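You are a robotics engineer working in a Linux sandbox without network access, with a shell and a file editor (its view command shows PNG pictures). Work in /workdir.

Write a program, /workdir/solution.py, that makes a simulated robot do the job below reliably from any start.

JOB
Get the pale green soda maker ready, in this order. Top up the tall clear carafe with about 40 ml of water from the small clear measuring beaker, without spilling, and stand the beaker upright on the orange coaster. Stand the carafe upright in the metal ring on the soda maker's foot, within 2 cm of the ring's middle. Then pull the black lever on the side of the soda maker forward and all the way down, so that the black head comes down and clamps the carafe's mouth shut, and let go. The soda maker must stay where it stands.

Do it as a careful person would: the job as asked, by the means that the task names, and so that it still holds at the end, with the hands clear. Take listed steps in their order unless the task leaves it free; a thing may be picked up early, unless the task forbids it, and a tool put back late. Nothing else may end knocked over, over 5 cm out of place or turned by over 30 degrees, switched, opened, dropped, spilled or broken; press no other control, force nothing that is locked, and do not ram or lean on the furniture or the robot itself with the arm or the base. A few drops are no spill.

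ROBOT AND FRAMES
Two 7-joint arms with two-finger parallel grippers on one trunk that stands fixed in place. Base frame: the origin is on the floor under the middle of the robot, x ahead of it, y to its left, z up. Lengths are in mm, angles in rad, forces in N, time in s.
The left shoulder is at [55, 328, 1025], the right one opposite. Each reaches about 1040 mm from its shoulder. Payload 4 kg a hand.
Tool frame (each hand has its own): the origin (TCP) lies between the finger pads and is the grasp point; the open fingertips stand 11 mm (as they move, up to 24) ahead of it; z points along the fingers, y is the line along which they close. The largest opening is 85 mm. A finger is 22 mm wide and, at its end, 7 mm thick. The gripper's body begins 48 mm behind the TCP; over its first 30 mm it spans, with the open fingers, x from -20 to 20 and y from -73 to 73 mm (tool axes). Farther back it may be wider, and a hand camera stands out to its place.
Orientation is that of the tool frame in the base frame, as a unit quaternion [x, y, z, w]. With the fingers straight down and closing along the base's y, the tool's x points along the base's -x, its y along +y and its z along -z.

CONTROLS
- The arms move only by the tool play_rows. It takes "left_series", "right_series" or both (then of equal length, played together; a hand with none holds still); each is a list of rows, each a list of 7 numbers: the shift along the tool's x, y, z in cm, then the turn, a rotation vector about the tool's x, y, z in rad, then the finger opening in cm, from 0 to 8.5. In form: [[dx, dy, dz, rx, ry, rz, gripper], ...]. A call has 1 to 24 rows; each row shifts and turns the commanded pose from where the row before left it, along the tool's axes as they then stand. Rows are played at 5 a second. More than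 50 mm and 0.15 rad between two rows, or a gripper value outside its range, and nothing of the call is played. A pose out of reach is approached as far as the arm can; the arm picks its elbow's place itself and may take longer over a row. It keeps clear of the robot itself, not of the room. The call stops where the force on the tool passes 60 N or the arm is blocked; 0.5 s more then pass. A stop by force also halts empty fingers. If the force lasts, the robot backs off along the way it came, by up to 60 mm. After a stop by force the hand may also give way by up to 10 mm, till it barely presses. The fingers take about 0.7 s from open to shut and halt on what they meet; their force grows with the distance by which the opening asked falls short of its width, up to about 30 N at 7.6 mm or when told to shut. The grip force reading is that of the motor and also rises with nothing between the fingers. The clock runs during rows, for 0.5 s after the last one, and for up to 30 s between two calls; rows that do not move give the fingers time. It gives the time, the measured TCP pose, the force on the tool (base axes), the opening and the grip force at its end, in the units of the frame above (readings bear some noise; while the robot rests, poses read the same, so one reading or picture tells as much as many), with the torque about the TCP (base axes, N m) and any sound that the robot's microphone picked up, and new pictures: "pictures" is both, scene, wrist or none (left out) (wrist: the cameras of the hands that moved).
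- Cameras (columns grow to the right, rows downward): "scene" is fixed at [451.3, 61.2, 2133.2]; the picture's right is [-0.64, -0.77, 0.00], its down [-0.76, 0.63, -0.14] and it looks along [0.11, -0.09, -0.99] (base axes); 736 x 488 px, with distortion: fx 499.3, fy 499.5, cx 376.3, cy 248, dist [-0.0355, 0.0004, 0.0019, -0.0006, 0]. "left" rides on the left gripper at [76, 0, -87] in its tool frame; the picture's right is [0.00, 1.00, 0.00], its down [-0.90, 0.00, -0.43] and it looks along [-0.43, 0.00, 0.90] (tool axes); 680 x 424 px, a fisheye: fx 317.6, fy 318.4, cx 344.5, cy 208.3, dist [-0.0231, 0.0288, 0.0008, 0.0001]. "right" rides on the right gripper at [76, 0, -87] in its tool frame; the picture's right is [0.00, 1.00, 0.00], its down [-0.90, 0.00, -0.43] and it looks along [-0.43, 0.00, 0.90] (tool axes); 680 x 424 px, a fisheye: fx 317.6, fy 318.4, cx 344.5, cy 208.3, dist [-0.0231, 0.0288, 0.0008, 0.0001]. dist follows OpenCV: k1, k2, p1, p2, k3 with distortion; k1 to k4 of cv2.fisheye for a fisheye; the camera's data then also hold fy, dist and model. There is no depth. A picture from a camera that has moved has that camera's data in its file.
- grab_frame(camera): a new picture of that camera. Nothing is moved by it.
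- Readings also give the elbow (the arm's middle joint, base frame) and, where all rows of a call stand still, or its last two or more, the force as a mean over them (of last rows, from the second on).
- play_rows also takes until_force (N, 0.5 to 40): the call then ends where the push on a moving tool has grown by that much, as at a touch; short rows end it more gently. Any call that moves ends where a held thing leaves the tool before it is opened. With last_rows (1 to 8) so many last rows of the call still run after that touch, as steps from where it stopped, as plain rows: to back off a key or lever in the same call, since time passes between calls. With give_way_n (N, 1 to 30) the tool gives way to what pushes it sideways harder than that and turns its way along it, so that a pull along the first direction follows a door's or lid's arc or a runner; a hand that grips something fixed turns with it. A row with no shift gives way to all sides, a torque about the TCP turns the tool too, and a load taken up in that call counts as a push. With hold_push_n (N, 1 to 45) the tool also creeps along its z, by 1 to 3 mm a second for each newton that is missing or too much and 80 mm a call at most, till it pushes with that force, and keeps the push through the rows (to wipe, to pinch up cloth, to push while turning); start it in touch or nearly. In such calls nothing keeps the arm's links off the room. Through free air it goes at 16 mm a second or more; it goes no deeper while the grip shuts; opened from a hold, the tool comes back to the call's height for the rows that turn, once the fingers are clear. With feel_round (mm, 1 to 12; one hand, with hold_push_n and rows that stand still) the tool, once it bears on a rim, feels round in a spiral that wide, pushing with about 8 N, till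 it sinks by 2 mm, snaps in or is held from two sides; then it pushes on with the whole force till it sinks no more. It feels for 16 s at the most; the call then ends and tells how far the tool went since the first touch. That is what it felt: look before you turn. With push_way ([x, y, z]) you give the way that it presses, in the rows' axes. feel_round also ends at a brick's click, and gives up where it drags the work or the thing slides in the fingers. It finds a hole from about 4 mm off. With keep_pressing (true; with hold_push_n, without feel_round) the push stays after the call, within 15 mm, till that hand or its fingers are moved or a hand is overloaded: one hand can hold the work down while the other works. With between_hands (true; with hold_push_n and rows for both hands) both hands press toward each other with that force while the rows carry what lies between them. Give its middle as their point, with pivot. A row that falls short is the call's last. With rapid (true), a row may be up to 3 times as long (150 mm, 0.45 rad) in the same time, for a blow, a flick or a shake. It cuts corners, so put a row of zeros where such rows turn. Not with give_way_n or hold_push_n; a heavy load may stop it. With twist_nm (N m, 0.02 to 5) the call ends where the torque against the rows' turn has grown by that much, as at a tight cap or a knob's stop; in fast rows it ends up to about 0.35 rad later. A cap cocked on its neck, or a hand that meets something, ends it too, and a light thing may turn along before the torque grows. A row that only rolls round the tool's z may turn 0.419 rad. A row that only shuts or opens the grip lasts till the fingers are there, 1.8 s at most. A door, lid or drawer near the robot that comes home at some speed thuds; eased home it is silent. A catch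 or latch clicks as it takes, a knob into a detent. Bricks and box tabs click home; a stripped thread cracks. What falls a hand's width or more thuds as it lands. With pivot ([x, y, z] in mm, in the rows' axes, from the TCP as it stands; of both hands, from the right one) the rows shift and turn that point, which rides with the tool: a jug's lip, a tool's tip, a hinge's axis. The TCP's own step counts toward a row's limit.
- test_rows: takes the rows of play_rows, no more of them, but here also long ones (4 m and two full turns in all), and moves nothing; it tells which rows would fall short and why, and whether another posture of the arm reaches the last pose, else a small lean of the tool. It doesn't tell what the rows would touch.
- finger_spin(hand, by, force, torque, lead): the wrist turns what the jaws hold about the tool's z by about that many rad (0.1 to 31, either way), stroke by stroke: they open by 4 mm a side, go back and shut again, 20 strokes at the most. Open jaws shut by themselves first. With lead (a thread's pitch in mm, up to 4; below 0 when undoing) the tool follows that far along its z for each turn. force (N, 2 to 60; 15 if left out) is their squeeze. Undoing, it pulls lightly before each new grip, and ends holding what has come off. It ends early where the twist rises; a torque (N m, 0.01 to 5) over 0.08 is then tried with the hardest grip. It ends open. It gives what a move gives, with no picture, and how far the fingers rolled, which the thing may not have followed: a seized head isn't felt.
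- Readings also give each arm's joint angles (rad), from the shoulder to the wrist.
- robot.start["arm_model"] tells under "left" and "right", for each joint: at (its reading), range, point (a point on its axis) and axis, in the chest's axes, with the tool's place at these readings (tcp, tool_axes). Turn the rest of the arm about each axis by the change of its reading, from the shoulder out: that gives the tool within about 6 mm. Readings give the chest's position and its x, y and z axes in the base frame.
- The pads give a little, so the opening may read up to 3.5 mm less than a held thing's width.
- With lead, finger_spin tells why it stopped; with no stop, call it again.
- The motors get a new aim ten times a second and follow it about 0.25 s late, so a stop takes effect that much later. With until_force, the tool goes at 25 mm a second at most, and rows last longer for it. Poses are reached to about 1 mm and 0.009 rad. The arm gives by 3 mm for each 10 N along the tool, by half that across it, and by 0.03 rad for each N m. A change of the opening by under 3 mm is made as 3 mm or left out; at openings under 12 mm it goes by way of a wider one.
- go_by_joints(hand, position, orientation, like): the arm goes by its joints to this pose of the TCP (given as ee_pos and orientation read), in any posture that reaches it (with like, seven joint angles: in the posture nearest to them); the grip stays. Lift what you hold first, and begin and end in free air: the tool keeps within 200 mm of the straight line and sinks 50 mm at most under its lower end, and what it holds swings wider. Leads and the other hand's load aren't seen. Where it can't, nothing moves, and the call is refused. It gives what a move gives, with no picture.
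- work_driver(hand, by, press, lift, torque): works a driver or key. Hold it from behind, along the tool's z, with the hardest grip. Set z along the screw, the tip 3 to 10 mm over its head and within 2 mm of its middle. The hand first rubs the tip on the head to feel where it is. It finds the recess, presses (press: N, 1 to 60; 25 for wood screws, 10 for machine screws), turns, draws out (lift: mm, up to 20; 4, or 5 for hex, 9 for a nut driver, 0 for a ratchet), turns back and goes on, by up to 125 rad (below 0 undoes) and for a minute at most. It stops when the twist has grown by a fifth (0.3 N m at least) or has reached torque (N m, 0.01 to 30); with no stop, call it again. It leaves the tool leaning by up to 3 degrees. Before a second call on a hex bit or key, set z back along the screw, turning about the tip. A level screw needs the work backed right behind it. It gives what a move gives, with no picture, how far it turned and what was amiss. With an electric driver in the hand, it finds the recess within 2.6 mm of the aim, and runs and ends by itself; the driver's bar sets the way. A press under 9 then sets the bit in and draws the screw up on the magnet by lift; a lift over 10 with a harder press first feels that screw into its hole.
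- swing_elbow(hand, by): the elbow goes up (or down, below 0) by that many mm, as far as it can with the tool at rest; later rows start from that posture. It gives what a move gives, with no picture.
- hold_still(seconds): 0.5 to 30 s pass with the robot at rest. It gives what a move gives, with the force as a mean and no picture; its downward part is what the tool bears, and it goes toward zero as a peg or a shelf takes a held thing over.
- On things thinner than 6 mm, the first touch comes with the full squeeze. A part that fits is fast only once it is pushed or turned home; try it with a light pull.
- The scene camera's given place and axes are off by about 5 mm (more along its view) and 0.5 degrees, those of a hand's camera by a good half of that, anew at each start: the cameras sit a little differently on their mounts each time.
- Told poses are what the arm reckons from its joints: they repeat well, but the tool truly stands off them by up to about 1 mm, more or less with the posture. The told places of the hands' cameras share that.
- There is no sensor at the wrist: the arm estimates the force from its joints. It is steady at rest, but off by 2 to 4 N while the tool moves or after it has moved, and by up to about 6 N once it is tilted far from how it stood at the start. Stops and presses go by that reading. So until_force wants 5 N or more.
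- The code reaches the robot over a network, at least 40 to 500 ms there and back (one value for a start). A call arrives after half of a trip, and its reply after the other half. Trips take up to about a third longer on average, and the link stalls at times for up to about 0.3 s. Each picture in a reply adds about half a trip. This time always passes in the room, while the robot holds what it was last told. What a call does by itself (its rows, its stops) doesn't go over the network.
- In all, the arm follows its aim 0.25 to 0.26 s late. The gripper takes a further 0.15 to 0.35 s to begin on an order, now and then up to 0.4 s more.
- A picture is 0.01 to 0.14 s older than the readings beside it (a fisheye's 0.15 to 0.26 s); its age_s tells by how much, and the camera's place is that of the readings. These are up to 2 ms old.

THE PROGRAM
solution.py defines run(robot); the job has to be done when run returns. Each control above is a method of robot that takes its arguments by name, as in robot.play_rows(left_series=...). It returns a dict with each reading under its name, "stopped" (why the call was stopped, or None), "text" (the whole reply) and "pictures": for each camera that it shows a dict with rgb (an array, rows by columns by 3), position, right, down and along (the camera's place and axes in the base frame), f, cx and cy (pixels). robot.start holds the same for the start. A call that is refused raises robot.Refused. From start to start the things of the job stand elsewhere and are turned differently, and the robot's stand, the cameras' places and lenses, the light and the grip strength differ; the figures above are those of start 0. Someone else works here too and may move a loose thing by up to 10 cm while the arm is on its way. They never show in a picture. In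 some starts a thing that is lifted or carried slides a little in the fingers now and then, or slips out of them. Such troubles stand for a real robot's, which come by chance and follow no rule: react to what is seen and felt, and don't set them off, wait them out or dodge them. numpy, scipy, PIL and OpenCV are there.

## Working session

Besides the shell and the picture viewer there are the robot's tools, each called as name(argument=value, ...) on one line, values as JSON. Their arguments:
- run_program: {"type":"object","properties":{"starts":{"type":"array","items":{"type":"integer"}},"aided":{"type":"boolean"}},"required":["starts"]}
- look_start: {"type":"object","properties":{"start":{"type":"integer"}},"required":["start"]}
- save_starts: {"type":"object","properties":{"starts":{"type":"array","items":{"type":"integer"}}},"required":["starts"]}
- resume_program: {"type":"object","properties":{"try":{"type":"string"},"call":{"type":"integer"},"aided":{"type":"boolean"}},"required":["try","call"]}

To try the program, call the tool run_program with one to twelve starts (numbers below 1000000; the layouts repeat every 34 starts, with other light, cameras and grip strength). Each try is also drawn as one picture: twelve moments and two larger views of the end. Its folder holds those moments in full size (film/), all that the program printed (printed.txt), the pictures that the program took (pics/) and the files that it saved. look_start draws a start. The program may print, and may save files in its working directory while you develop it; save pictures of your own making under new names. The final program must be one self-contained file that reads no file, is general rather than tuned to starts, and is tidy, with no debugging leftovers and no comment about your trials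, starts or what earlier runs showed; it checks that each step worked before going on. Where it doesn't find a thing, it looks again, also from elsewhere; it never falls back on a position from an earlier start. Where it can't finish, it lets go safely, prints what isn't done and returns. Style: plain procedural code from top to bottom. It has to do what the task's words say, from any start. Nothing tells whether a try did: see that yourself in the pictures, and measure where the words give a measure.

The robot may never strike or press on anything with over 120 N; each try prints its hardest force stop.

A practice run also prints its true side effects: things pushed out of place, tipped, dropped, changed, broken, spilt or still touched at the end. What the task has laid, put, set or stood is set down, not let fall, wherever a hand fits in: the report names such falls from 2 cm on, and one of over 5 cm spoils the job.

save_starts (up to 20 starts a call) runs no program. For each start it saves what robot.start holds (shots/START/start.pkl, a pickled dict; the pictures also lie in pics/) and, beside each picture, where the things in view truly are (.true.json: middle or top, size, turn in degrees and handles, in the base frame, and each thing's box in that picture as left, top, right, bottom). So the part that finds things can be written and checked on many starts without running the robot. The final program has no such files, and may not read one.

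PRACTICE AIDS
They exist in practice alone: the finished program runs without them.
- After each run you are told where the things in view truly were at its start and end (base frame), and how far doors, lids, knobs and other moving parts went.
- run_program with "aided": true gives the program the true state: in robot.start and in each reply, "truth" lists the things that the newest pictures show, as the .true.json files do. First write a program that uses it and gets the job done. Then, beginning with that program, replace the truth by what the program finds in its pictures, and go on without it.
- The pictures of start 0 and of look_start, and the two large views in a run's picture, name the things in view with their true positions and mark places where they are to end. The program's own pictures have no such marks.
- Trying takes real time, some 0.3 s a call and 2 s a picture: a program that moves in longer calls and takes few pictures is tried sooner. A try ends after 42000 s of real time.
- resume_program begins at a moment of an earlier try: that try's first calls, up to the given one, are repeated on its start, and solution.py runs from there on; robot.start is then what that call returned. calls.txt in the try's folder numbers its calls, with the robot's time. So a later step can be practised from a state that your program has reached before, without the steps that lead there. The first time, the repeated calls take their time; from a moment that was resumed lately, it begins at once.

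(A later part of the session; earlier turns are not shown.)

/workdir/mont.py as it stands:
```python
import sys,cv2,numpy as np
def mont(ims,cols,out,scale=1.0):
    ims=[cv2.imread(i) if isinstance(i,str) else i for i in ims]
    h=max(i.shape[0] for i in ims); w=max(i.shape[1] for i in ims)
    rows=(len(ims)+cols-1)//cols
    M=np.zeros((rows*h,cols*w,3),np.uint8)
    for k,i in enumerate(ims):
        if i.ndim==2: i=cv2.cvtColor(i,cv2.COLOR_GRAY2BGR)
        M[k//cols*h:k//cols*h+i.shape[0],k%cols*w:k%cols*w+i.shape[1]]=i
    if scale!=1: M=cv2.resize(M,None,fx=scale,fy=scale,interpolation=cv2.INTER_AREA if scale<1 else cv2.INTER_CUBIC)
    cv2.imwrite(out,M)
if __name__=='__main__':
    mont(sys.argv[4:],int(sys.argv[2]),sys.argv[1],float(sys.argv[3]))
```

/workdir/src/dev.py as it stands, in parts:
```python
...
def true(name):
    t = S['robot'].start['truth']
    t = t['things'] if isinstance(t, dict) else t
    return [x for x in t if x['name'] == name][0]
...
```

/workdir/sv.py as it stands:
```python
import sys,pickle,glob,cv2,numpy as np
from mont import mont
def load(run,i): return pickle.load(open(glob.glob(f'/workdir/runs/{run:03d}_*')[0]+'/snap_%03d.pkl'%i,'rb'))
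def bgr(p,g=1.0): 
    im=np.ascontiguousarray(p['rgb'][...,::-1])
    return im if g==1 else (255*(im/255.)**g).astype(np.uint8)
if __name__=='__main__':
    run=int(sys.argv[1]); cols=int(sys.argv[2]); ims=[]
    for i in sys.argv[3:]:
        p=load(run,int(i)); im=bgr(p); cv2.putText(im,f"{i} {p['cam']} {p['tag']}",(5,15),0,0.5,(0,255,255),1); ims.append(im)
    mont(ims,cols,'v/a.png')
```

View /workdir/start0/pics/000_scene.png

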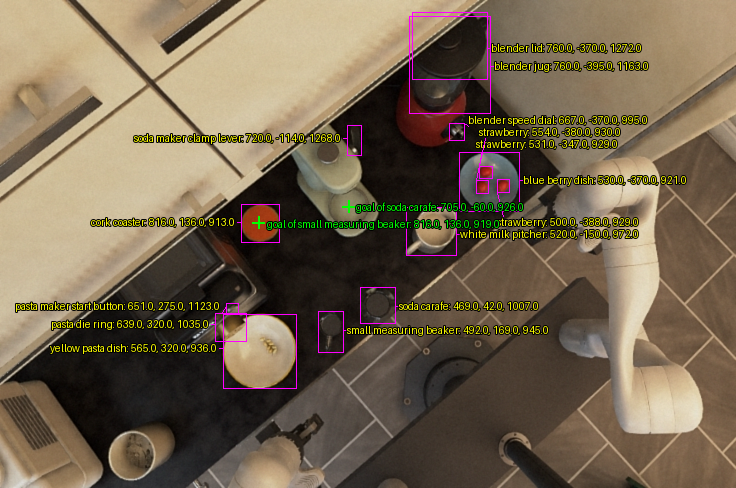

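```bash
cd /workdir && cat src/e2.py src/e3.py src/e4.py src/arm.py && ls runs/004_start1 runs/005_start1 runs/007_start1 runs/008_start1 | head -120 && python - <<'E'
import json
print(json.dumps(json.load(open('shots/1/pics/000_scene.true.json')))[:4000])
E
```

```text
def run(robot):
    S['robot'] = robot; note(robot.start)
    D = np.radians
    for hand, s in (('left', 1), ('right', -1)):
        p, R = pose(hand)
        move(hand, p + [0, 0, 50], aim(D(90 * s), D(90)))
        move(hand, p + [0, 0, 50], aim(D(0), D(90)))
    b = true('small measuring beaker'); yaw = D(b['yaw']); B = np.array(b['centre']) + 12 * heading(yaw); B[2] = 910
    C = np.array(true('soda carafe')['centre']); C[2] = 910
    move('left', [380, 100, 1180], aim(0, D(90)), 64)
    move('right', *cam_pose([380, -170, 1280], [380, 100, 1270])); snap('right', 'hand side')
    move('left', [380, 100, 1180], aim(D(-90), D(90)), 64); snap('right', 'hand front')
    move('left', [420, 200, 1180], aim(0, D(90)), 64)
    eye = C + [-120, -130, 240]
    move('right', *cam_pose(eye, C + [0, 0, 110])); snap('right', 'before')
    R = aim(yaw + np.pi, D(90))
    move('left', B + [0, 0, 140], R, 70); snap('left', 'above')
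    move('left', B + [0, 0, 44], R, 70, step=15); snap('left', 'at')
    move('left', B + [0, 0, 44], R, 0); snap('left', 'shut')
    p0, R0 = pose('left')
    lip = R0.T @ (B + 33 * heading(yaw) + [0, 0, 70] - p0)
    move('left', B + [0, 0, 240], R, 0, step=15); snap('left', 'lifted')
    az = D(-35)
    def at(t, dz=15, back=0):
        R = aim(az, D(90 - t)); return C + [0, 0, 194 + dz] + heading(az) * (6 + back) - R @ lip, R
    move('left', *at(15, 90, 0), 0, step=15, turn=0.06)
    move('left', *at(25, 40, 0), 0, step=15, turn=0.06)
    move('left', *at(30, 15), 0, step=10, turn=0.03); snap('right', '30'); snap('left', '30')
    for t in (40, 45, 50, 55, 60, 65, 70):
        r = move('left', *at(t), 0, step=10, turn=0.02); snap('right', '%d' % t); snap('left', '%d' % t)
        r = robot.hold_still(seconds=2); print(r['text'][-200:]); snap('right', '%d later' % t)
    move('left', *at(30, 15), 0, step=10, turn=0.04)
    move('left', *at(15, 90, 0), 0, step=15, turn=0.06)
    move('left', B + [0, 0, 240], R, 0, step=15, turn=0.06); snap('left', 'after')
    move('left', B + [0, 0, 45], R, 0, step=15)
    move('left', B + [0, 0, 45], R, 70); snap('left', 'down')
    move('left', B + [0, 0, 140], R, 70); snap('left', 'above'); snap('right', 'after')
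def run(robot):
    S['robot'] = robot; note(robot.start)
    D = np.radians
    for hand, s in (('left', 1), ('right', -1)):
        jump(hand, [380, 320 * s, 1180], aim(0, D(80)))
    b = true('small measuring beaker'); yaw = D(b['yaw']); B = np.array(b['centre']) + 12 * heading(yaw); B[2] = 910
    C = np.array(true('soda carafe')['centre']); C[2] = 910
    eye = C + [-70, -120, 250]
    move('right', *cam_pose(eye + [-30, -30, 60], C + [0, 0, 250]))
    move('right', *cam_pose(eye, C + [10, -5, 200])); snap('right', 'before')
    R = aim(yaw + np.pi, D(90))
    move('left', B + [0, 0, 200], R)
    move('left', B + [0, 0, 140], R, 70); snap('left', 'above')
    move('left', B + [0, 0, 44], R, 70, step=15)
    move('left', B + [0, 0, 44], R, 0)
    p0, R0 = pose('left')
    lip = R0.T @ (B + 33 * heading(yaw) + [0, 0, 70] - p0)
    move('left', B + [0, 0, 240], R, 0, step=15)
    az = D(-30)
    def at(t, dz=15, back=0):
        R = aim(az, D(90 - t)); return C + [0, 0, 194 + dz] + heading(az) * (2 + back) - R @ lip, R
    move('left', *at(25, 90, 0), 0, step=15, turn=0.06)
    move('left', *at(42, 30), 0, step=10, turn=0.03); snap('right', '42')
    move('left', *at(55, 22), 0, step=10, turn=0.12)
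    for i in range(7): snap('right', 'fast')
    robot.hold_still(seconds=3); snap('right', 'later')
    for t in (56.5, 58, 59.5, 61, 62.5, 64):
        r = move('left', *at(t, 22), 0, step=10, turn=0.02); snap('right', '%d' % t)
    move('left', *at(42, 30), 0, step=10, turn=0.06)
    move('left', *at(25, 90, 0), 0, step=15, turn=0.06)
    move('left', B + [0, 0, 240], R, 0, step=15, turn=0.06)
    move('left', B + [0, 0, 45], R, 0, step=15)
    move('left', B + [0, 0, 45], R, 70)
    move('left', B + [0, 0, 140], R, 70); snap('left', 'above')
    move('right', *cam_pose(eye + [-30, -30, 60], C + [30, 0, 0])); snap('right', 'after')
def run(robot):
    S['robot'] = robot; note(robot.start)
    D = np.radians
    for hand, s in (('left', 1), ('right', -1)):
        swing(hand, [380, 320 * s, 1200], aim(0, D(60)))
    C = np.array(true('soda carafe')['centre']); C[2] = 910
    T = np.array(true('soda maker stand')['top'])
    R = aim(D(-15), D(8))
    swing('left', C + [0, 0, 260] - 40 * R[:, 2], R); snap('left', 'above')
    move('left', C + [0, 0, 178] - 10 * R[:, 2], R, 85, step=20)
    move('left', C + [0, 0, 178], R, 85, step=20); snap('left', 'at')
    move('left', C + [0, 0, 178], R, 0)
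    move('left', C + [0, 0, 178 + 16 + 22], R, 0, step=10); snap('left', 'lifted')
    R = aim(D(-10), D(8))
    move('left', T + [-110, 20, 178 + 22], R, 0, step=15); snap('left', 'before')
    swing('right', *cam_pose(T + [-230, -170, 300], T + [0, 0, 120])); snap('right', 'before')
    move('left', T + [0, 0, 178 + 22], R, 0, step=15); snap('left', 'over'); snap('right', 'over')
    move('left', T + [0, 0, 178 - 6], R, 0, step=4, until_force=8); snap('right', 'down')
    move('left', *pose('left'), 85)
    move('left', pose('left')[0] - 90 * R[:, 2], R, 85); snap('left', 'left')
    swing('left', [420, 250, 1200], aim(D(-30), D(20)))
    P = T + [15, -56, 306]
    def at(a): return P + 80 * np.array([-np.sin(D(a)), 0, np.cos(D(a))]) - 8 * aim(0, D(a * 0.3))[:, 2], aim(0, D(a * 0.3))
    p, R = at(0)
    swing('right', p - [70, 0, 0], R); move('right', p - [70, 0, 0], R, 35); snap('right', 'pre')
    move('right', p, R, 35, step=15); snap('right', 'at')
    move('right', p, R, 0); snap('left', 'pinched')
    for a in (5, 10, 20, 30, 40, 50, 60, 70, 78, 83, 86, 89):
        r = move('right', *at(a), 0, step=4)
        t = {x['name']: x for x in snap('left', str(a))['truth']}
        print(a, t['soda maker clamp lever']['now'], t.get('soda maker', {}).get('centre'), t.get('soda maker', {}).get('tilt'), r['right_moment'], file=OUT)
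    snap('right', 'down')
    p, R = pose('right')
    move('right', p, R, 30); move('right', p - 70 * R[:, 2], R, 30); snap('right', 'off'); snap('left', 'off')
def forward(hand, q):
    m = S['robot'].start['arm_model'][hand]; chest = np.array(S['robot'].start['chest position'])
    R = np.eye(3); t = np.zeros(3); pts = []; axes = []
    for i in range(7):
        p, a = np.array(m['point'][i]), np.array(m['axis'][i])
        pts.append(R @ p + t); axes.append(R @ a)
        Ri = cv2.Rodrigues(a / np.linalg.norm(a) * (q[i] - m['at'][i]))[0]
        t = R @ (p - Ri @ p) + t; R = R @ Ri
    return R @ m['tcp'] + t + chest, R @ np.array(m['tool_axes']).T, np.array(pts) + chest, np.array(axes)

def posture(hand, p, R, q=None, stiff=0.02):
    lim = np.array(S['robot'].start['arm_model'][hand]['range']) + [0.05, -0.05]
    s = 1 if hand == 'left' else -1
    if q is None: q = [0.5, 0.3, 0, 1.7, 0, 0.3, 0]
    q = np.array(q, float)
    for i in range(60):
        pp, RR, pts, axes = forward(hand, q)
        e = np.r_[(p - pp) / 300, cv2.Rodrigues(R @ RR.T)[0][:, 0]]
        J = np.r_[np.cross(axes, pp - pts).T / 300, axes.T]
        w = stiff * (i < 40) * np.array([0, 0, 1, 0, 0.3, 0, 0.1])
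        dq = np.linalg.solve(J.T @ J + np.diag(w + 0.004), J.T @ e - w * q)
        q = np.clip(q + dq * min(1, 0.4 / np.abs(dq).max()), *lim.T)
    return q, np.linalg.norm(e)

def jump(hand, p, R):
    q, e = posture(hand, np.array(p, float), R)
    r = note(S['robot'].go_by_joints(hand=hand, position=[float(x) for x in p], orientation=[float(x) for x in Rot.from_matrix(R).as_quat()], like=[float(x) for x in q]))
    print('J', hand[0], 't%.1f' % r['time'], r[hand + '_ee_pos'], 'ik %.3f' % e, np.round(q, 1), np.round(r[hand + '_joint angles'], 1), r[hand + '_elbow'], file=OUT)
    return r

def swing(hand, p, R):
    q0 = np.array(S['r'][hand + '_joint angles']); q1, e = posture(hand, np.array(p, float), R)
    for n in range(1, 6):
        qs = q0 + np.linspace(0, 1, 6 * n + 1)[:, None] * (q1 - q0)
        P = np.array([forward(hand, q)[0] for q in qs]); ok = True
        for k in range(n):
            seg = P[6 * k:6 * k + 7]
            ok &= np.linalg.norm(seg - np.linspace(seg[0], seg[-1], 7), axis=1).max() < 120 and seg[:, 2].min() > min(seg[0, 2], seg[-1, 2]) - 30
        if ok: break
    for k in range(1, n + 1):
        pk, Rk = (np.array(p, float), R) if k == n else forward(hand, qs[6 * k])[:2]
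        r = note(S['robot'].go_by_joints(hand=hand, position=[float(x) for x in pk], orientation=[float(x) for x in Rot.from_matrix(Rk).as_quat()], like=[float(x) for x in qs[6 * k]]))
        print('J', hand[0], 't%.1f' % r['time'], r[hand + '_ee_pos'], 'ik %.3f' % e, np.round(qs[6 * k], 1), np.round(r[hand + '_joint angles'], 1), r[hand + '_elbow'], file=OUT)
    return r
runs/004_start1:
calls.txt
film
film.png
pics
printed.txt
snap_000.pkl
snap_001.pkl
snap_002.pkl
snap_003.pkl
snap_004.pkl
snap_005.pkl
snap_006.pkl
snap_007.pkl
snap_008.pkl
snap_009.pkl
snap_010.pkl
snap_011.pkl
snap_012.pkl
snap_013.pkl
snap_014.pkl
solution.py

runs/005_start1:
calls.txt
film
film.png
pics
printed.txt
snap_000.pkl
snap_001.pkl
snap_002.pkl
snap_003.pkl
snap_004.pkl
snap_005.pkl
snap_006.pkl
snap_007.pkl
snap_008.pkl
snap_009.pkl
snap_010.pkl
snap_011.pkl
snap_012.pkl
snap_013.pkl
snap_014.pkl
snap_015.pkl
snap_016.pkl
snap_017.pkl
snap_018.pkl
snap_019.pkl
snap_020.pkl
snap_021.pkl
snap_022.pkl
snap_023.pkl
snap_024.pkl
snap_025.pkl
snap_026.pkl
snap_027.pkl
snap_028.pkl
snap_029.pkl
snap_030.pkl
snap_031.pkl
snap_032.pkl
snap_033.pkl
solution.py

runs/007_start1:
calls.pkl
calls.txt
film
film.png
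log.txt
pics
printed.txt
snap_000.pkl
snap_001.pkl
snap_002.pkl
snap_003.pkl
snap_004.pkl
snap_005.pkl
snap_006.pkl
snap_007.pkl
snap_008.pkl
snap_009.pkl
snap_010.pkl
snap_011.pkl
snap_012.pkl
snap_013.pkl
snap_014.pkl
snap_015.pkl
snap_016.pkl
snap_017.pkl
snap_018.pkl
solution.py

runs/008_start1:
calls.pkl
calls.txt
film
film.png
log.txt
pics
printed.txt
snap_000.pkl
snap_001.pkl
snap_002.pkl
snap_003.pkl
snap_004.pkl
snap_005.pkl
snap_006.pkl
snap_007.pkl
snap_008.pkl
snap_009.pkl
snap_010.pkl
snap_011.pkl
snap_012.pkl
snap_013.pkl
snap_014.pkl
snap_015.pkl
snap_016.pkl
snap_017.pkl
{"time_s": 0.0, "things": [{"name": "small measuring beaker", "centre": [590.0, 170.0, 945.0], "size": [91.0, 52.0, 70.0], "yaw": 180.0, "tilt": 0, "foot_top_z": [910.0, 980.0], "handles": [[628.0, 170.0, 948.0]], "box": [310, 298, 359, 342]}, {"name": "soda carafe", "centre": [576.0, 25.0, 1007.0], "size": [78.0, 78.0, 194.0], "yaw": 35.0, "tilt": 0, "foot_top_z": [910.0, 1104.0], "box": [339, 316, 387, 411]}, {"name": "cork coaster", "centre": [809.0, 102.0, 913.0], "size": [96.0, 96.0, 6.0], "yaw": -58.0, "tilt": 0, "foot_top_z": [910.0, 916.0], "box": [431, 292, 481, 335]}, {"name": "soda maker stand", "top": [755.0, -60.0, 926.0], "size": [86.0, 86.0], "yaw": -90.0}, {"name": "soda maker clamp lever", "centre": [770.0, -114.0, 1268.0], "handles": [[770.0, -116.0, 1300.0]], "moves": "turns", "axis": [0.0, -1.0, 0.0], "pivot": [770.0, -110.0, 1232.0], "now": 0.1, "shut_open": [0.0, 85.0], "box": [526, 259, 559, 310]}, {"name": "strawberry", "centre": [550.0, -388.0, 929.0], "size": [30.0, 34.0, 30.0], "yaw": -154.0, "tilt": 33, "foot_top_z": [907.0, 951.0]}, {"name": "strawberry", "centre": [581.0, -347.0, 929.0], "size": [30.0, 34.0, 30.0], "yaw": 86.0, "tilt": 17, "foot_top_z": [910.0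, 949.0]}, {"name": "blue berry dish", "centre": [580.0, -370.0, 921.0], "size": [150.0, 150.0, 22.0], "yaw": 90.0, "tilt": 0, "foot_top_z": [910.0, 932.0]}, {"name": "strawberry", "centre": [604.0, -380.0, 930.0], "size": [30.0, 34.0, 30.0], "yaw": -29.0, "tilt": 12, "foot_top_z": [911.0, 949.0]}, {"name": "white milk pitcher", "centre": [570.0, -150.0, 972.0], "size": [130.0, 90.0, 125.0], "yaw": -90.0, "tilt": 0, "foot_top_z": [910.0, 1035.0], "handles": [[570.0, -93.0, 979.0]], "box": [384, 423, 449, 501]}, {"name": "yellow pasta dish", "centre": [615.0, 320.0, 936.0], "size": [170.0, 170.0, 52.0], "yaw": 90.0, "tilt": 0, "foot_top_z": [910.0, 962.0], "box": [276, 221, 362, 288]}, {"name": "pasta die ring", "centre": [689.0, 320.0, 1035.0], "handles": [[687.0, 320.0, 1035.0]], "moves": "turns", "axis": [1.0, 0.0, 0.0], "pivot": [690.0, 320.0, 1035.0], "now": 60.0, "shut_open": [0.0, 60.0], "box": [340, 197, 365, 231]}, {"name": "pasta maker start button", "centre": [701.0, 275.0, 1123.0], "handles": [[698.0, 275.0, 1123.0]], "moves": "slides", "axis": [1.0, 0.0, 0.0], "now": -0.0, "shut_open": [0.0, 3.0], "box": [364, 187, 372, 201]}, {"name": "blender speed dial", "centre": [717.0, -370.0, 995.0], "handles": [[718.0, -370.0, 995.0]], "moves": "turns", "axis": [1.0, 0.0, -0.06], "pivot": [729.0, -370.0, 994.0], "now": 0.0, "shut_open": [0.0, 120.0]}, {"name": "flour crock", "centre": [610.0, 660.0, 965.0], "size": [104.0, 104.0, 110.0], "yaw": -90.0, "tilt": 0, "foot_top_z": [910.0, 1020.0], "box": [235, 117, 286, 182]}, {"name": "blender jug", "centre": [810.0, -395.0, 1163.0], "size": [190.0, 136.0, 205.0], "yaw": -90.0, "tilt": 0, "foot_top_z": [1060.0, 1265.0], "handles": [[810.0, -478.0, 1187.0]], "box": [608, 425, 684, 500]}]}
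```

```bash
cd /workdir && cat src/e1.py && python sv.py 4 3 0 1 2 3 4 5 6 7 8
```

```text
def run(robot):
    S['robot'] = robot; note(robot.start)
    D = np.radians
    for hand, s in (('left', 1), ('right', -1)):
        p, R = pose(hand)
        move(hand, p + [0, 0, 50], aim(D(90 * s), D(90)))
        move(hand, p + [0, 0, 50], aim(D(0), D(90)))
        move(hand, [400, 220 * s, 1250], aim(D(-30 * s), D(25)))
        snap(hand)
    snap('scene')
    B = np.array(true('small measuring beaker')['centre']); C = np.array(true('soda carafe')['centre']); T = np.array(true('soda maker stand')['top'])
    move('left', *cam_pose([400, 250, 1200], B)); snap('left')
    move('left', *cam_pose([420, 200, 1100], B)); snap('left')
    move('left', *cam_pose([390, 330, 1060], B)); snap('left')
    move('left', *cam_pose([400, 250, 1200], B))
    move('left', *cam_pose([540, 190, 1200], B)); snap('left')
    move('left', *cam_pose([400, 250, 1250], C)); snap('left')
    move('left', *cam_pose([500, 300, 1300], T + [0, 0, 250])); snap('left')
    move('left', [400, 320, 1250], aim(D(-30), D(25)))
    move('right', *cam_pose([400, -200, 1300], T + [0, 0, 250])); snap('right')
    move('right', *cam_pose([520, -120, 1300], T + [0, -50, 300])); snap('right')
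    move('right', *cam_pose([560, -260, 1330], T + [0, -50, 320])); snap('right')
    move('right', *cam_pose([500, -100, 1220], T + [0, 0, 220])); snap('right')
    move('right', *cam_pose([520, -120, 1250], T + [0, 0, 50])); snap('right')
    snap('scene')
```

View /workdir/v/a.png

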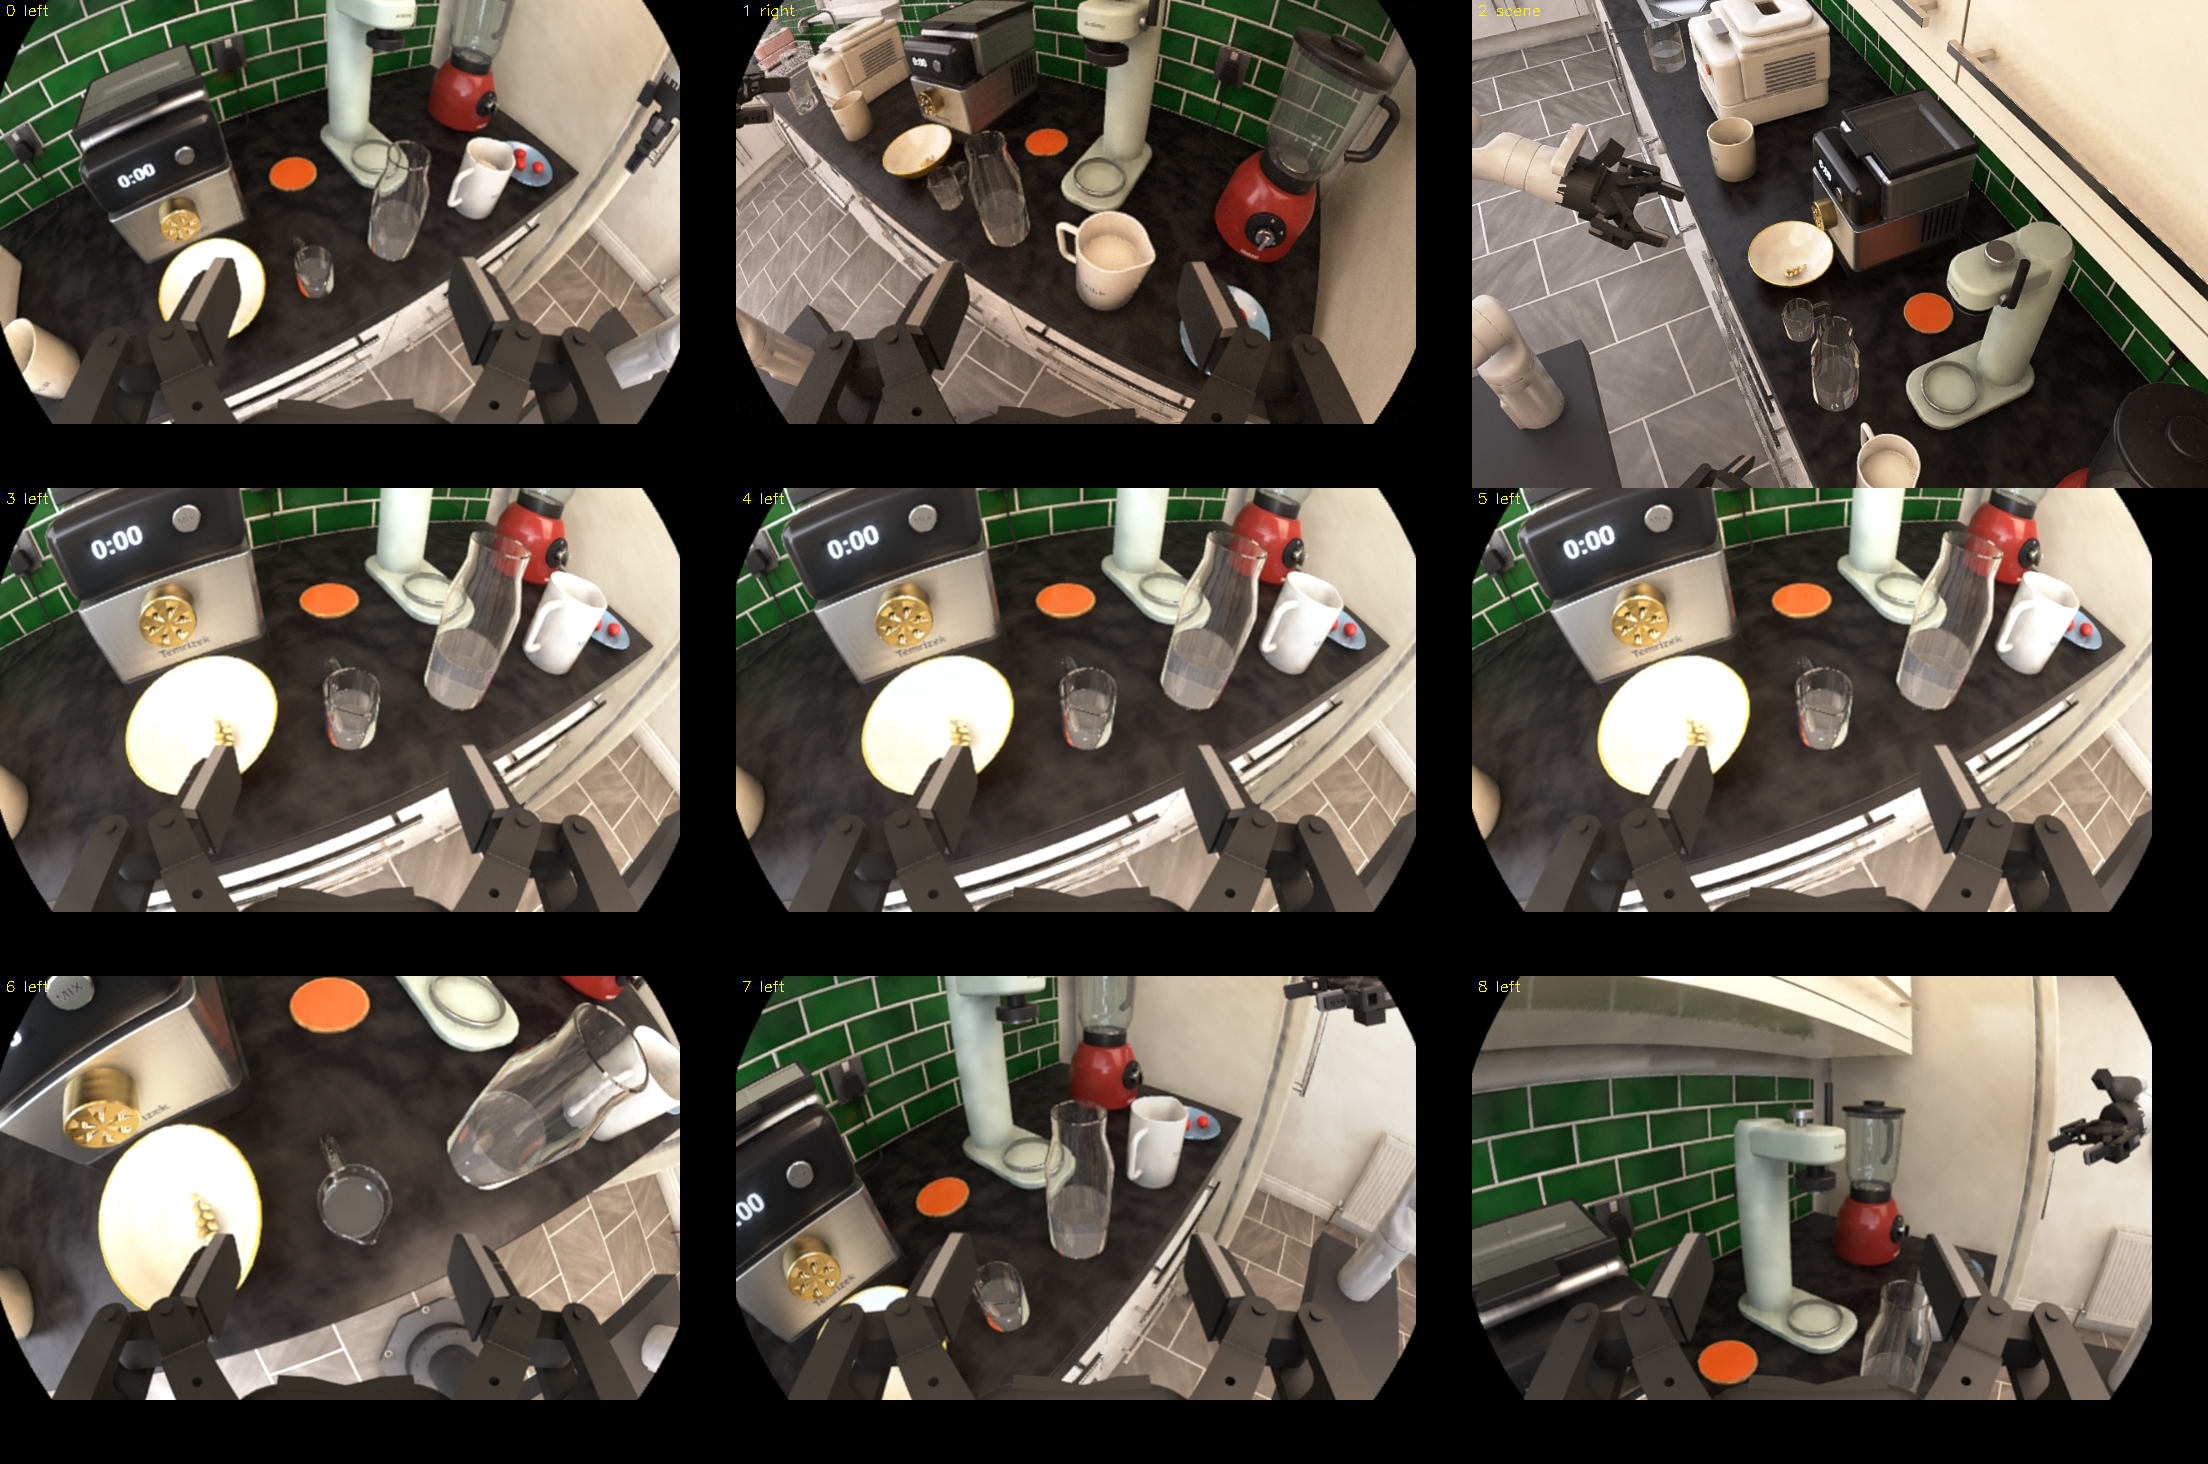

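```bash
cd /workdir && python - <<'E'
from sv import *
for i in range(34):
    p=load(5,i); print(i,p['cam'],p['tag'],end=' | ')
E
cat runs/005_start1/printed.txt | tail -5; cat runs/007_start1/printed.txt | tail; python sv.py 5 3 3 4 6 30 31 32 2 33 20
```

```text
0 right hand side | 1 right hand front | 2 right before | 3 left above | 4 left at | 5 left shut | 6 left lifted | 7 right 30 | 8 left 30 | 9 right 40 | 10 left 40 | 11 right 40 later | 12 right 45 | 13 left 45 | 14 right 45 later | 15 right 50 | 16 left 50 | 17 right 50 later | 18 right 55 | 19 left 55 | 20 right 55 later | 21 right 60 | 22 left 60 | 23 right 60 later | 24 right 65 | 25 left 65 | 26 right 65 later | 27 right 70 | 28 left 70 | 29 right 70 later | 30 left after | 31 left down | 32 left above | 33 right after | l t98.1 [ 577.5  169.8 1150.7] e [-0.5 -0.2  0.7] 0.003 [-2.6 -0.7 -2.2  0.6 -0.6  2.   0. ] F [-0.6, -0.8, -0.5] 49.6
l t102.0 [578.3 170.  957. ] e [0.3 0.  2. ] 0.002 [-2.4 -0.8 -2.2  1.3 -0.6  1.4  0.2] F [-1.9, -0.3, 4.9] 49.6
l t103.3 [577.9 169.7 952.3] e [-0.1 -0.3 -2.7] 0.007 [-2.4 -0.8 -2.2  1.3 -0.6  1.4  0.2] F [0.8, -0.5, 1.1] 70.8
l t105.0 [ 577.3  170.1 1050.2] e [-0.7  0.1  0.2] 0.002 [-2.4 -0.7 -2.2  1.  -0.6  1.6  0.1] F [1.3, -2.3, -1.8] 70.8
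................................................................................................................................................................................................................................................................................................................................................................................................................................................................................................................................................................................................................................................................................................................................................................................................................................................................................................................................................................................................................................................................................................................................................................................................................................................................................................................................................................................................................................................................................................................................................................................................................................................................
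STOP stopped in row 15 (right hand): the arm was blocked (upper arm on something outside); the commanded pose is now the measured one
STOP stopped in row 2 (right hand): the arm was blocked (upper arm on something outside); the commanded pose is now the measured one
```

View /workdir/v/a.png

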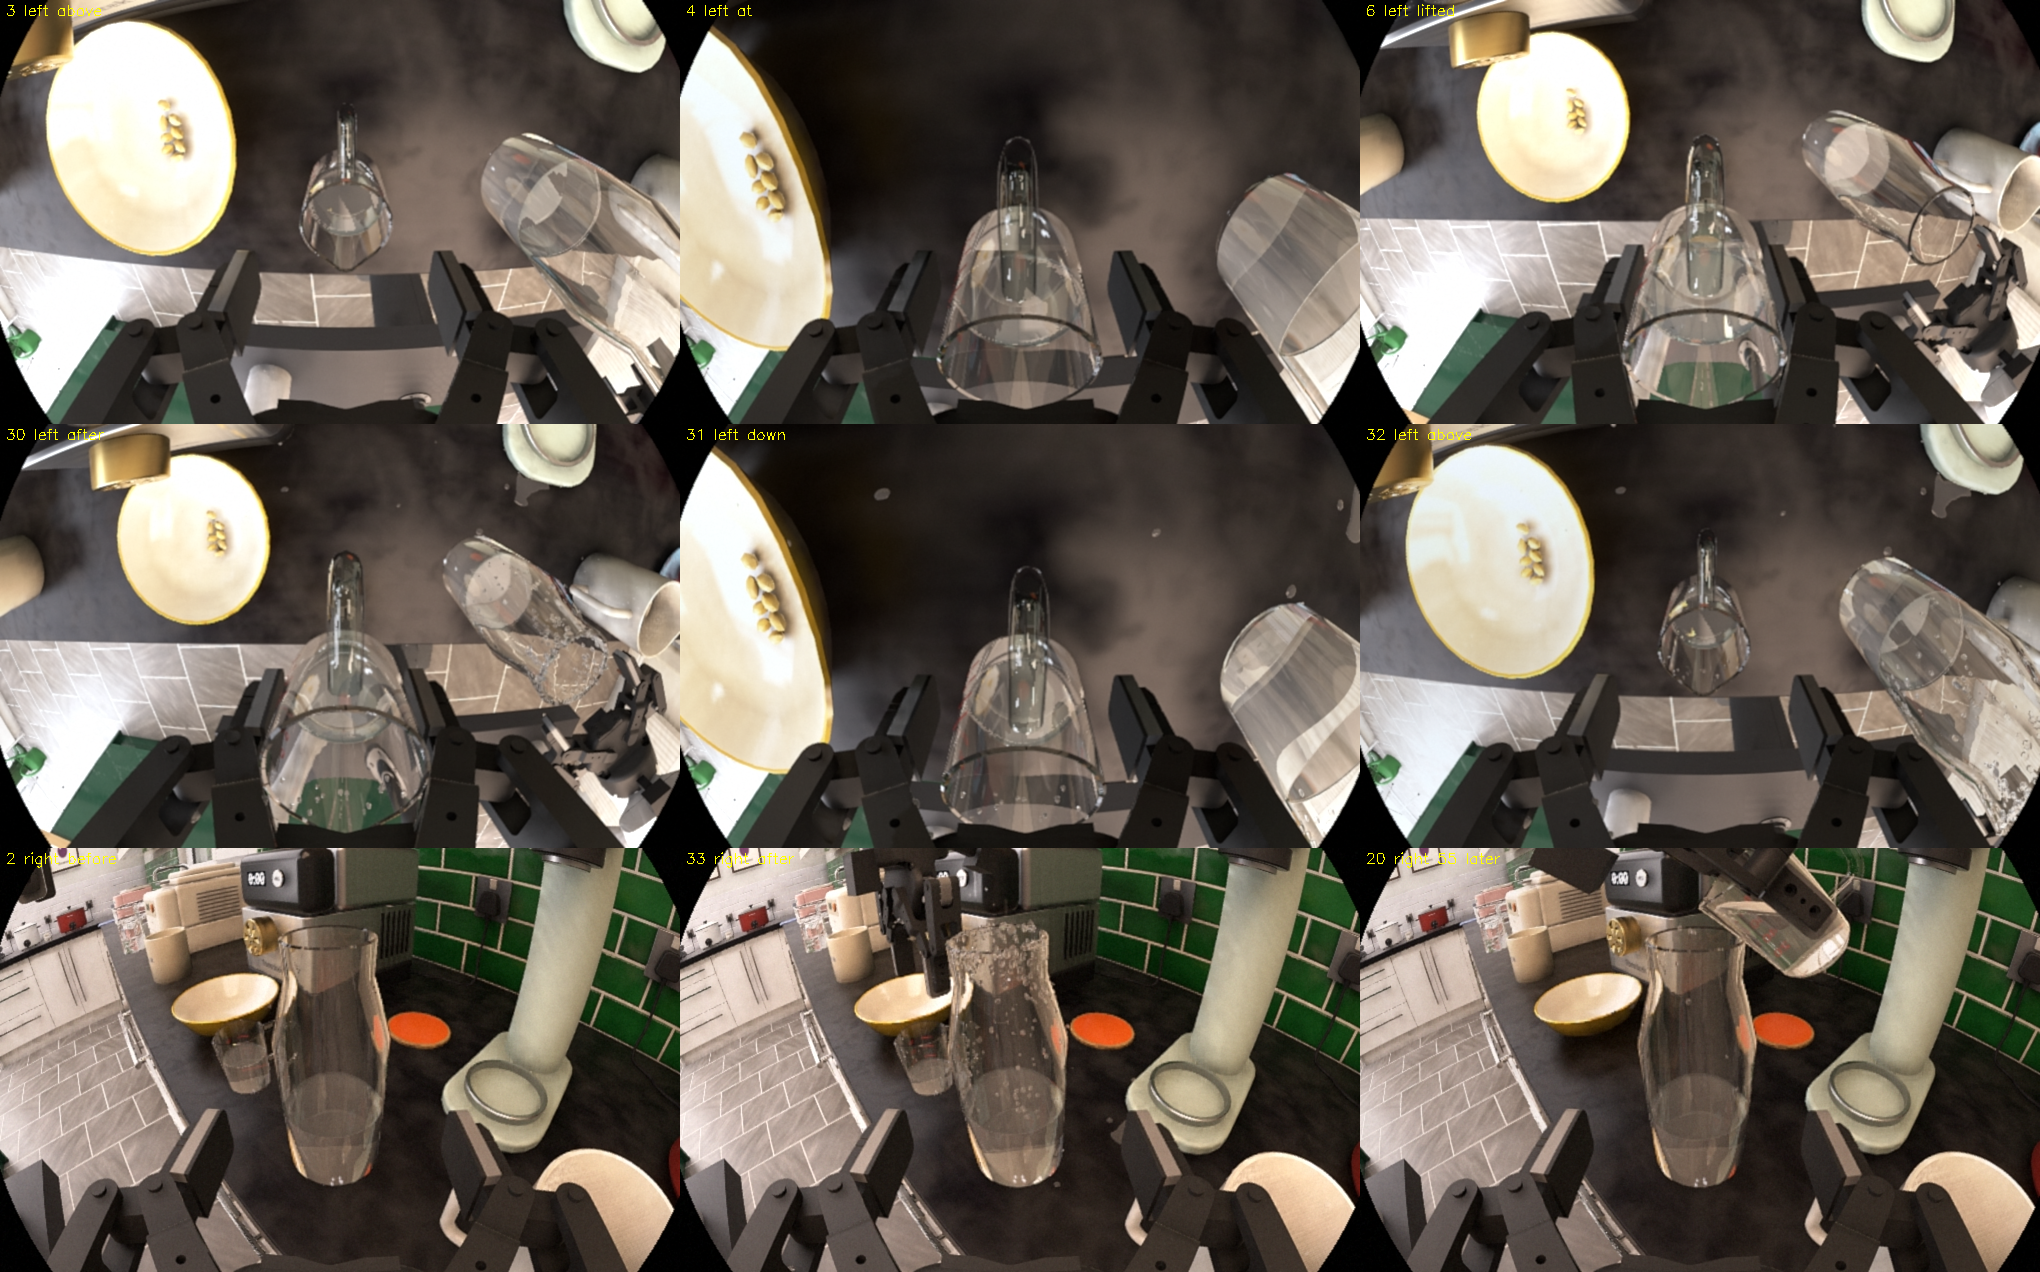

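```bash
cd /workdir && ls runs/008_start1/pics | head -12; cat runs/008_start1/pics/$(ls runs/008_start1/pics | grep json | sed -n 5p); echo; head -c 1500 runs/008_start1/calls.txt; df -h /workdir | tail -1; python - <<'E'
from sv import *
p=load(8,0); print({k:(v if k not in('rgb','truth','state') else type(v)) for k,v in p.items()}); print(p['state']['text'][:1500])
E
```

```text
000_left.json
000_left.png
000_right.json
000_right.png
000_scene.json
000_scene.png
007_left.json
007_left.png
010_left.json
010_left.png
014_left.json
014_left.png
{"position": [504.8, 45.7, 1174.5], "right": [-0.2581, -0.9661, -0.0006], "down": [-0.5311, 0.1424, -0.8353], "along": [0.8071, -0.2152, -0.5499], "f": 317.6, "cx": 344.5, "cy": 208.3, "fy": 318.4, "dist": [-0.0231, 0.0288, 0.0008, 0.0001], "model": "fisheye", "age_s": 0.253}
1 8.6 s go_by_joints
2 16.8 s go_by_joints
3 23.6 s go_by_joints
4 23.8 s grab_frame
5 25.6 s play_rows
6 26.6 s play_rows
7 26.9 s grab_frame
8 28.4 s play_rows
9 29.9 s play_rows
10 30.1 s grab_frame
11 32.4 s play_rows
12 32.6 s grab_frame
13 36.9 s go_by_joints
14 41.0 s go_by_joints
15 41.2 s grab_frame
16 43.8 s play_rows
17 44.0 s grab_frame
18 44.4 s grab_frame
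19 47.1 s play_rows
20 47.3 s grab_frame
21 48.8 s play_rows
22 50.1 s play_rows
23 50.3 s grab_frame
24 54.4 s go_by_joints
25 61.0 s go_by_joints
26 62.7 s play_rows
27 62.9 s grab_frame
28 64.8 s play_rows
29 65.0 s grab_frame
30 66.6 s play_rows
31 66.8 s grab_frame
32 68.1 s play_rows
33 68.3 s grab_frame
34 69.7 s play_rows
35 69.9 s grab_frame
36 71.6 s play_rows
37 71.8 s grab_frame
38 73.5 s play_rows
39 73.7 s grab_frame
40 75.3 s play_rows
41 75.5 s grab_frame
42 77.2 s play_rows
43 77.4 s grab_frame
44 79.1 s play_rows
45 79.3 s grab_frame
46 81.0 s play_rows
47 81.2 s grab_frame
48 82.6 s play_rows
49 82.8 s grab_frame
50 84.3 s play_rows
51 84.5 s grab_frame
52 86.2 s play_rows
53 86.4 s grab_frame
54 88.2 s play_rows
55 88.4 s grab_frame
56 88.7 s grab_frame
57 90.3 s play_rows
58 91.8 s play_rows
59 92.0 s grab_frame
60 92.3 s grab_frame
/dev/vda        252G  1.7G   80G   3% /
{'position': array([ 466.5,   55.2, 1262.1]), 'right': array([-0.2586, -0.966 , -0.0017]), 'down': array([-0.5295,  0.1432, -0.8362]), 'along': array([ 0.8079, -0.2153, -0.5485]), 'f': 317.6, 'cx': 344.5, 'cy': 208.3, 'fy': 318.4, 'dist': array([-0.0231,  0.0288,  0.0008,  0.0001]), 'model': 'fisheye', 'age_s': 0.252, 'rgb': <class 'numpy.ndarray'>, 'tag': 'above', 'cam': 'left', 'truth': <class 'list'>, 'state': <class 'dict'>}
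time: 23.6
left_ee_pos: [538.2, 35.0, 1175.0]
left_orientation: [0.747, -0.099, 0.652, 0.085]
left_ft_force: [1.0, 1.1, 0.6]
left_moment: [0.0, 0.07, -0.28]
left_finger_gap: 85.2
left_grasp_force: 0.2
left_joint angles: [0.866, 0.147, 0.0, 2.218, -0.857, -0.84, 0.565]
left_elbow: [103.9, 287.0, 1440.8]
right_ee_pos: [380.1, -319.8, 1200.0]
right_orientation: [0.966, 0.0, 0.258, -0.001]
right_ft_force: [-0.1, 0.2, -0.7]
right_moment: [-0.27, -0.06, 0.0]
right_finger_gap: 85.2
right_grasp_force: 0.1
right_joint angles: [0.021, -0.349, -0.014, 1.766, 0.01, 1.204, -0.037]
right_elbow: [-83.9, -338.0, 1420.0]
chest position: [0.1, -0.1, 1024.8]
chest axes: [[1.0, 0.0, 0.0], [0.0, 1.0, 0.0], [0.0, 0.0, 1.0]]
```

```bash
cd /workdir && python mont.py v/a.png 6 0.45 $(for s in 2 3 5 8 12 14 16 18 20 23 25 27 29 30 31 33 36 38; do echo shots/$s/pics/000_scene.png; done)
```

```text
(no output)
```

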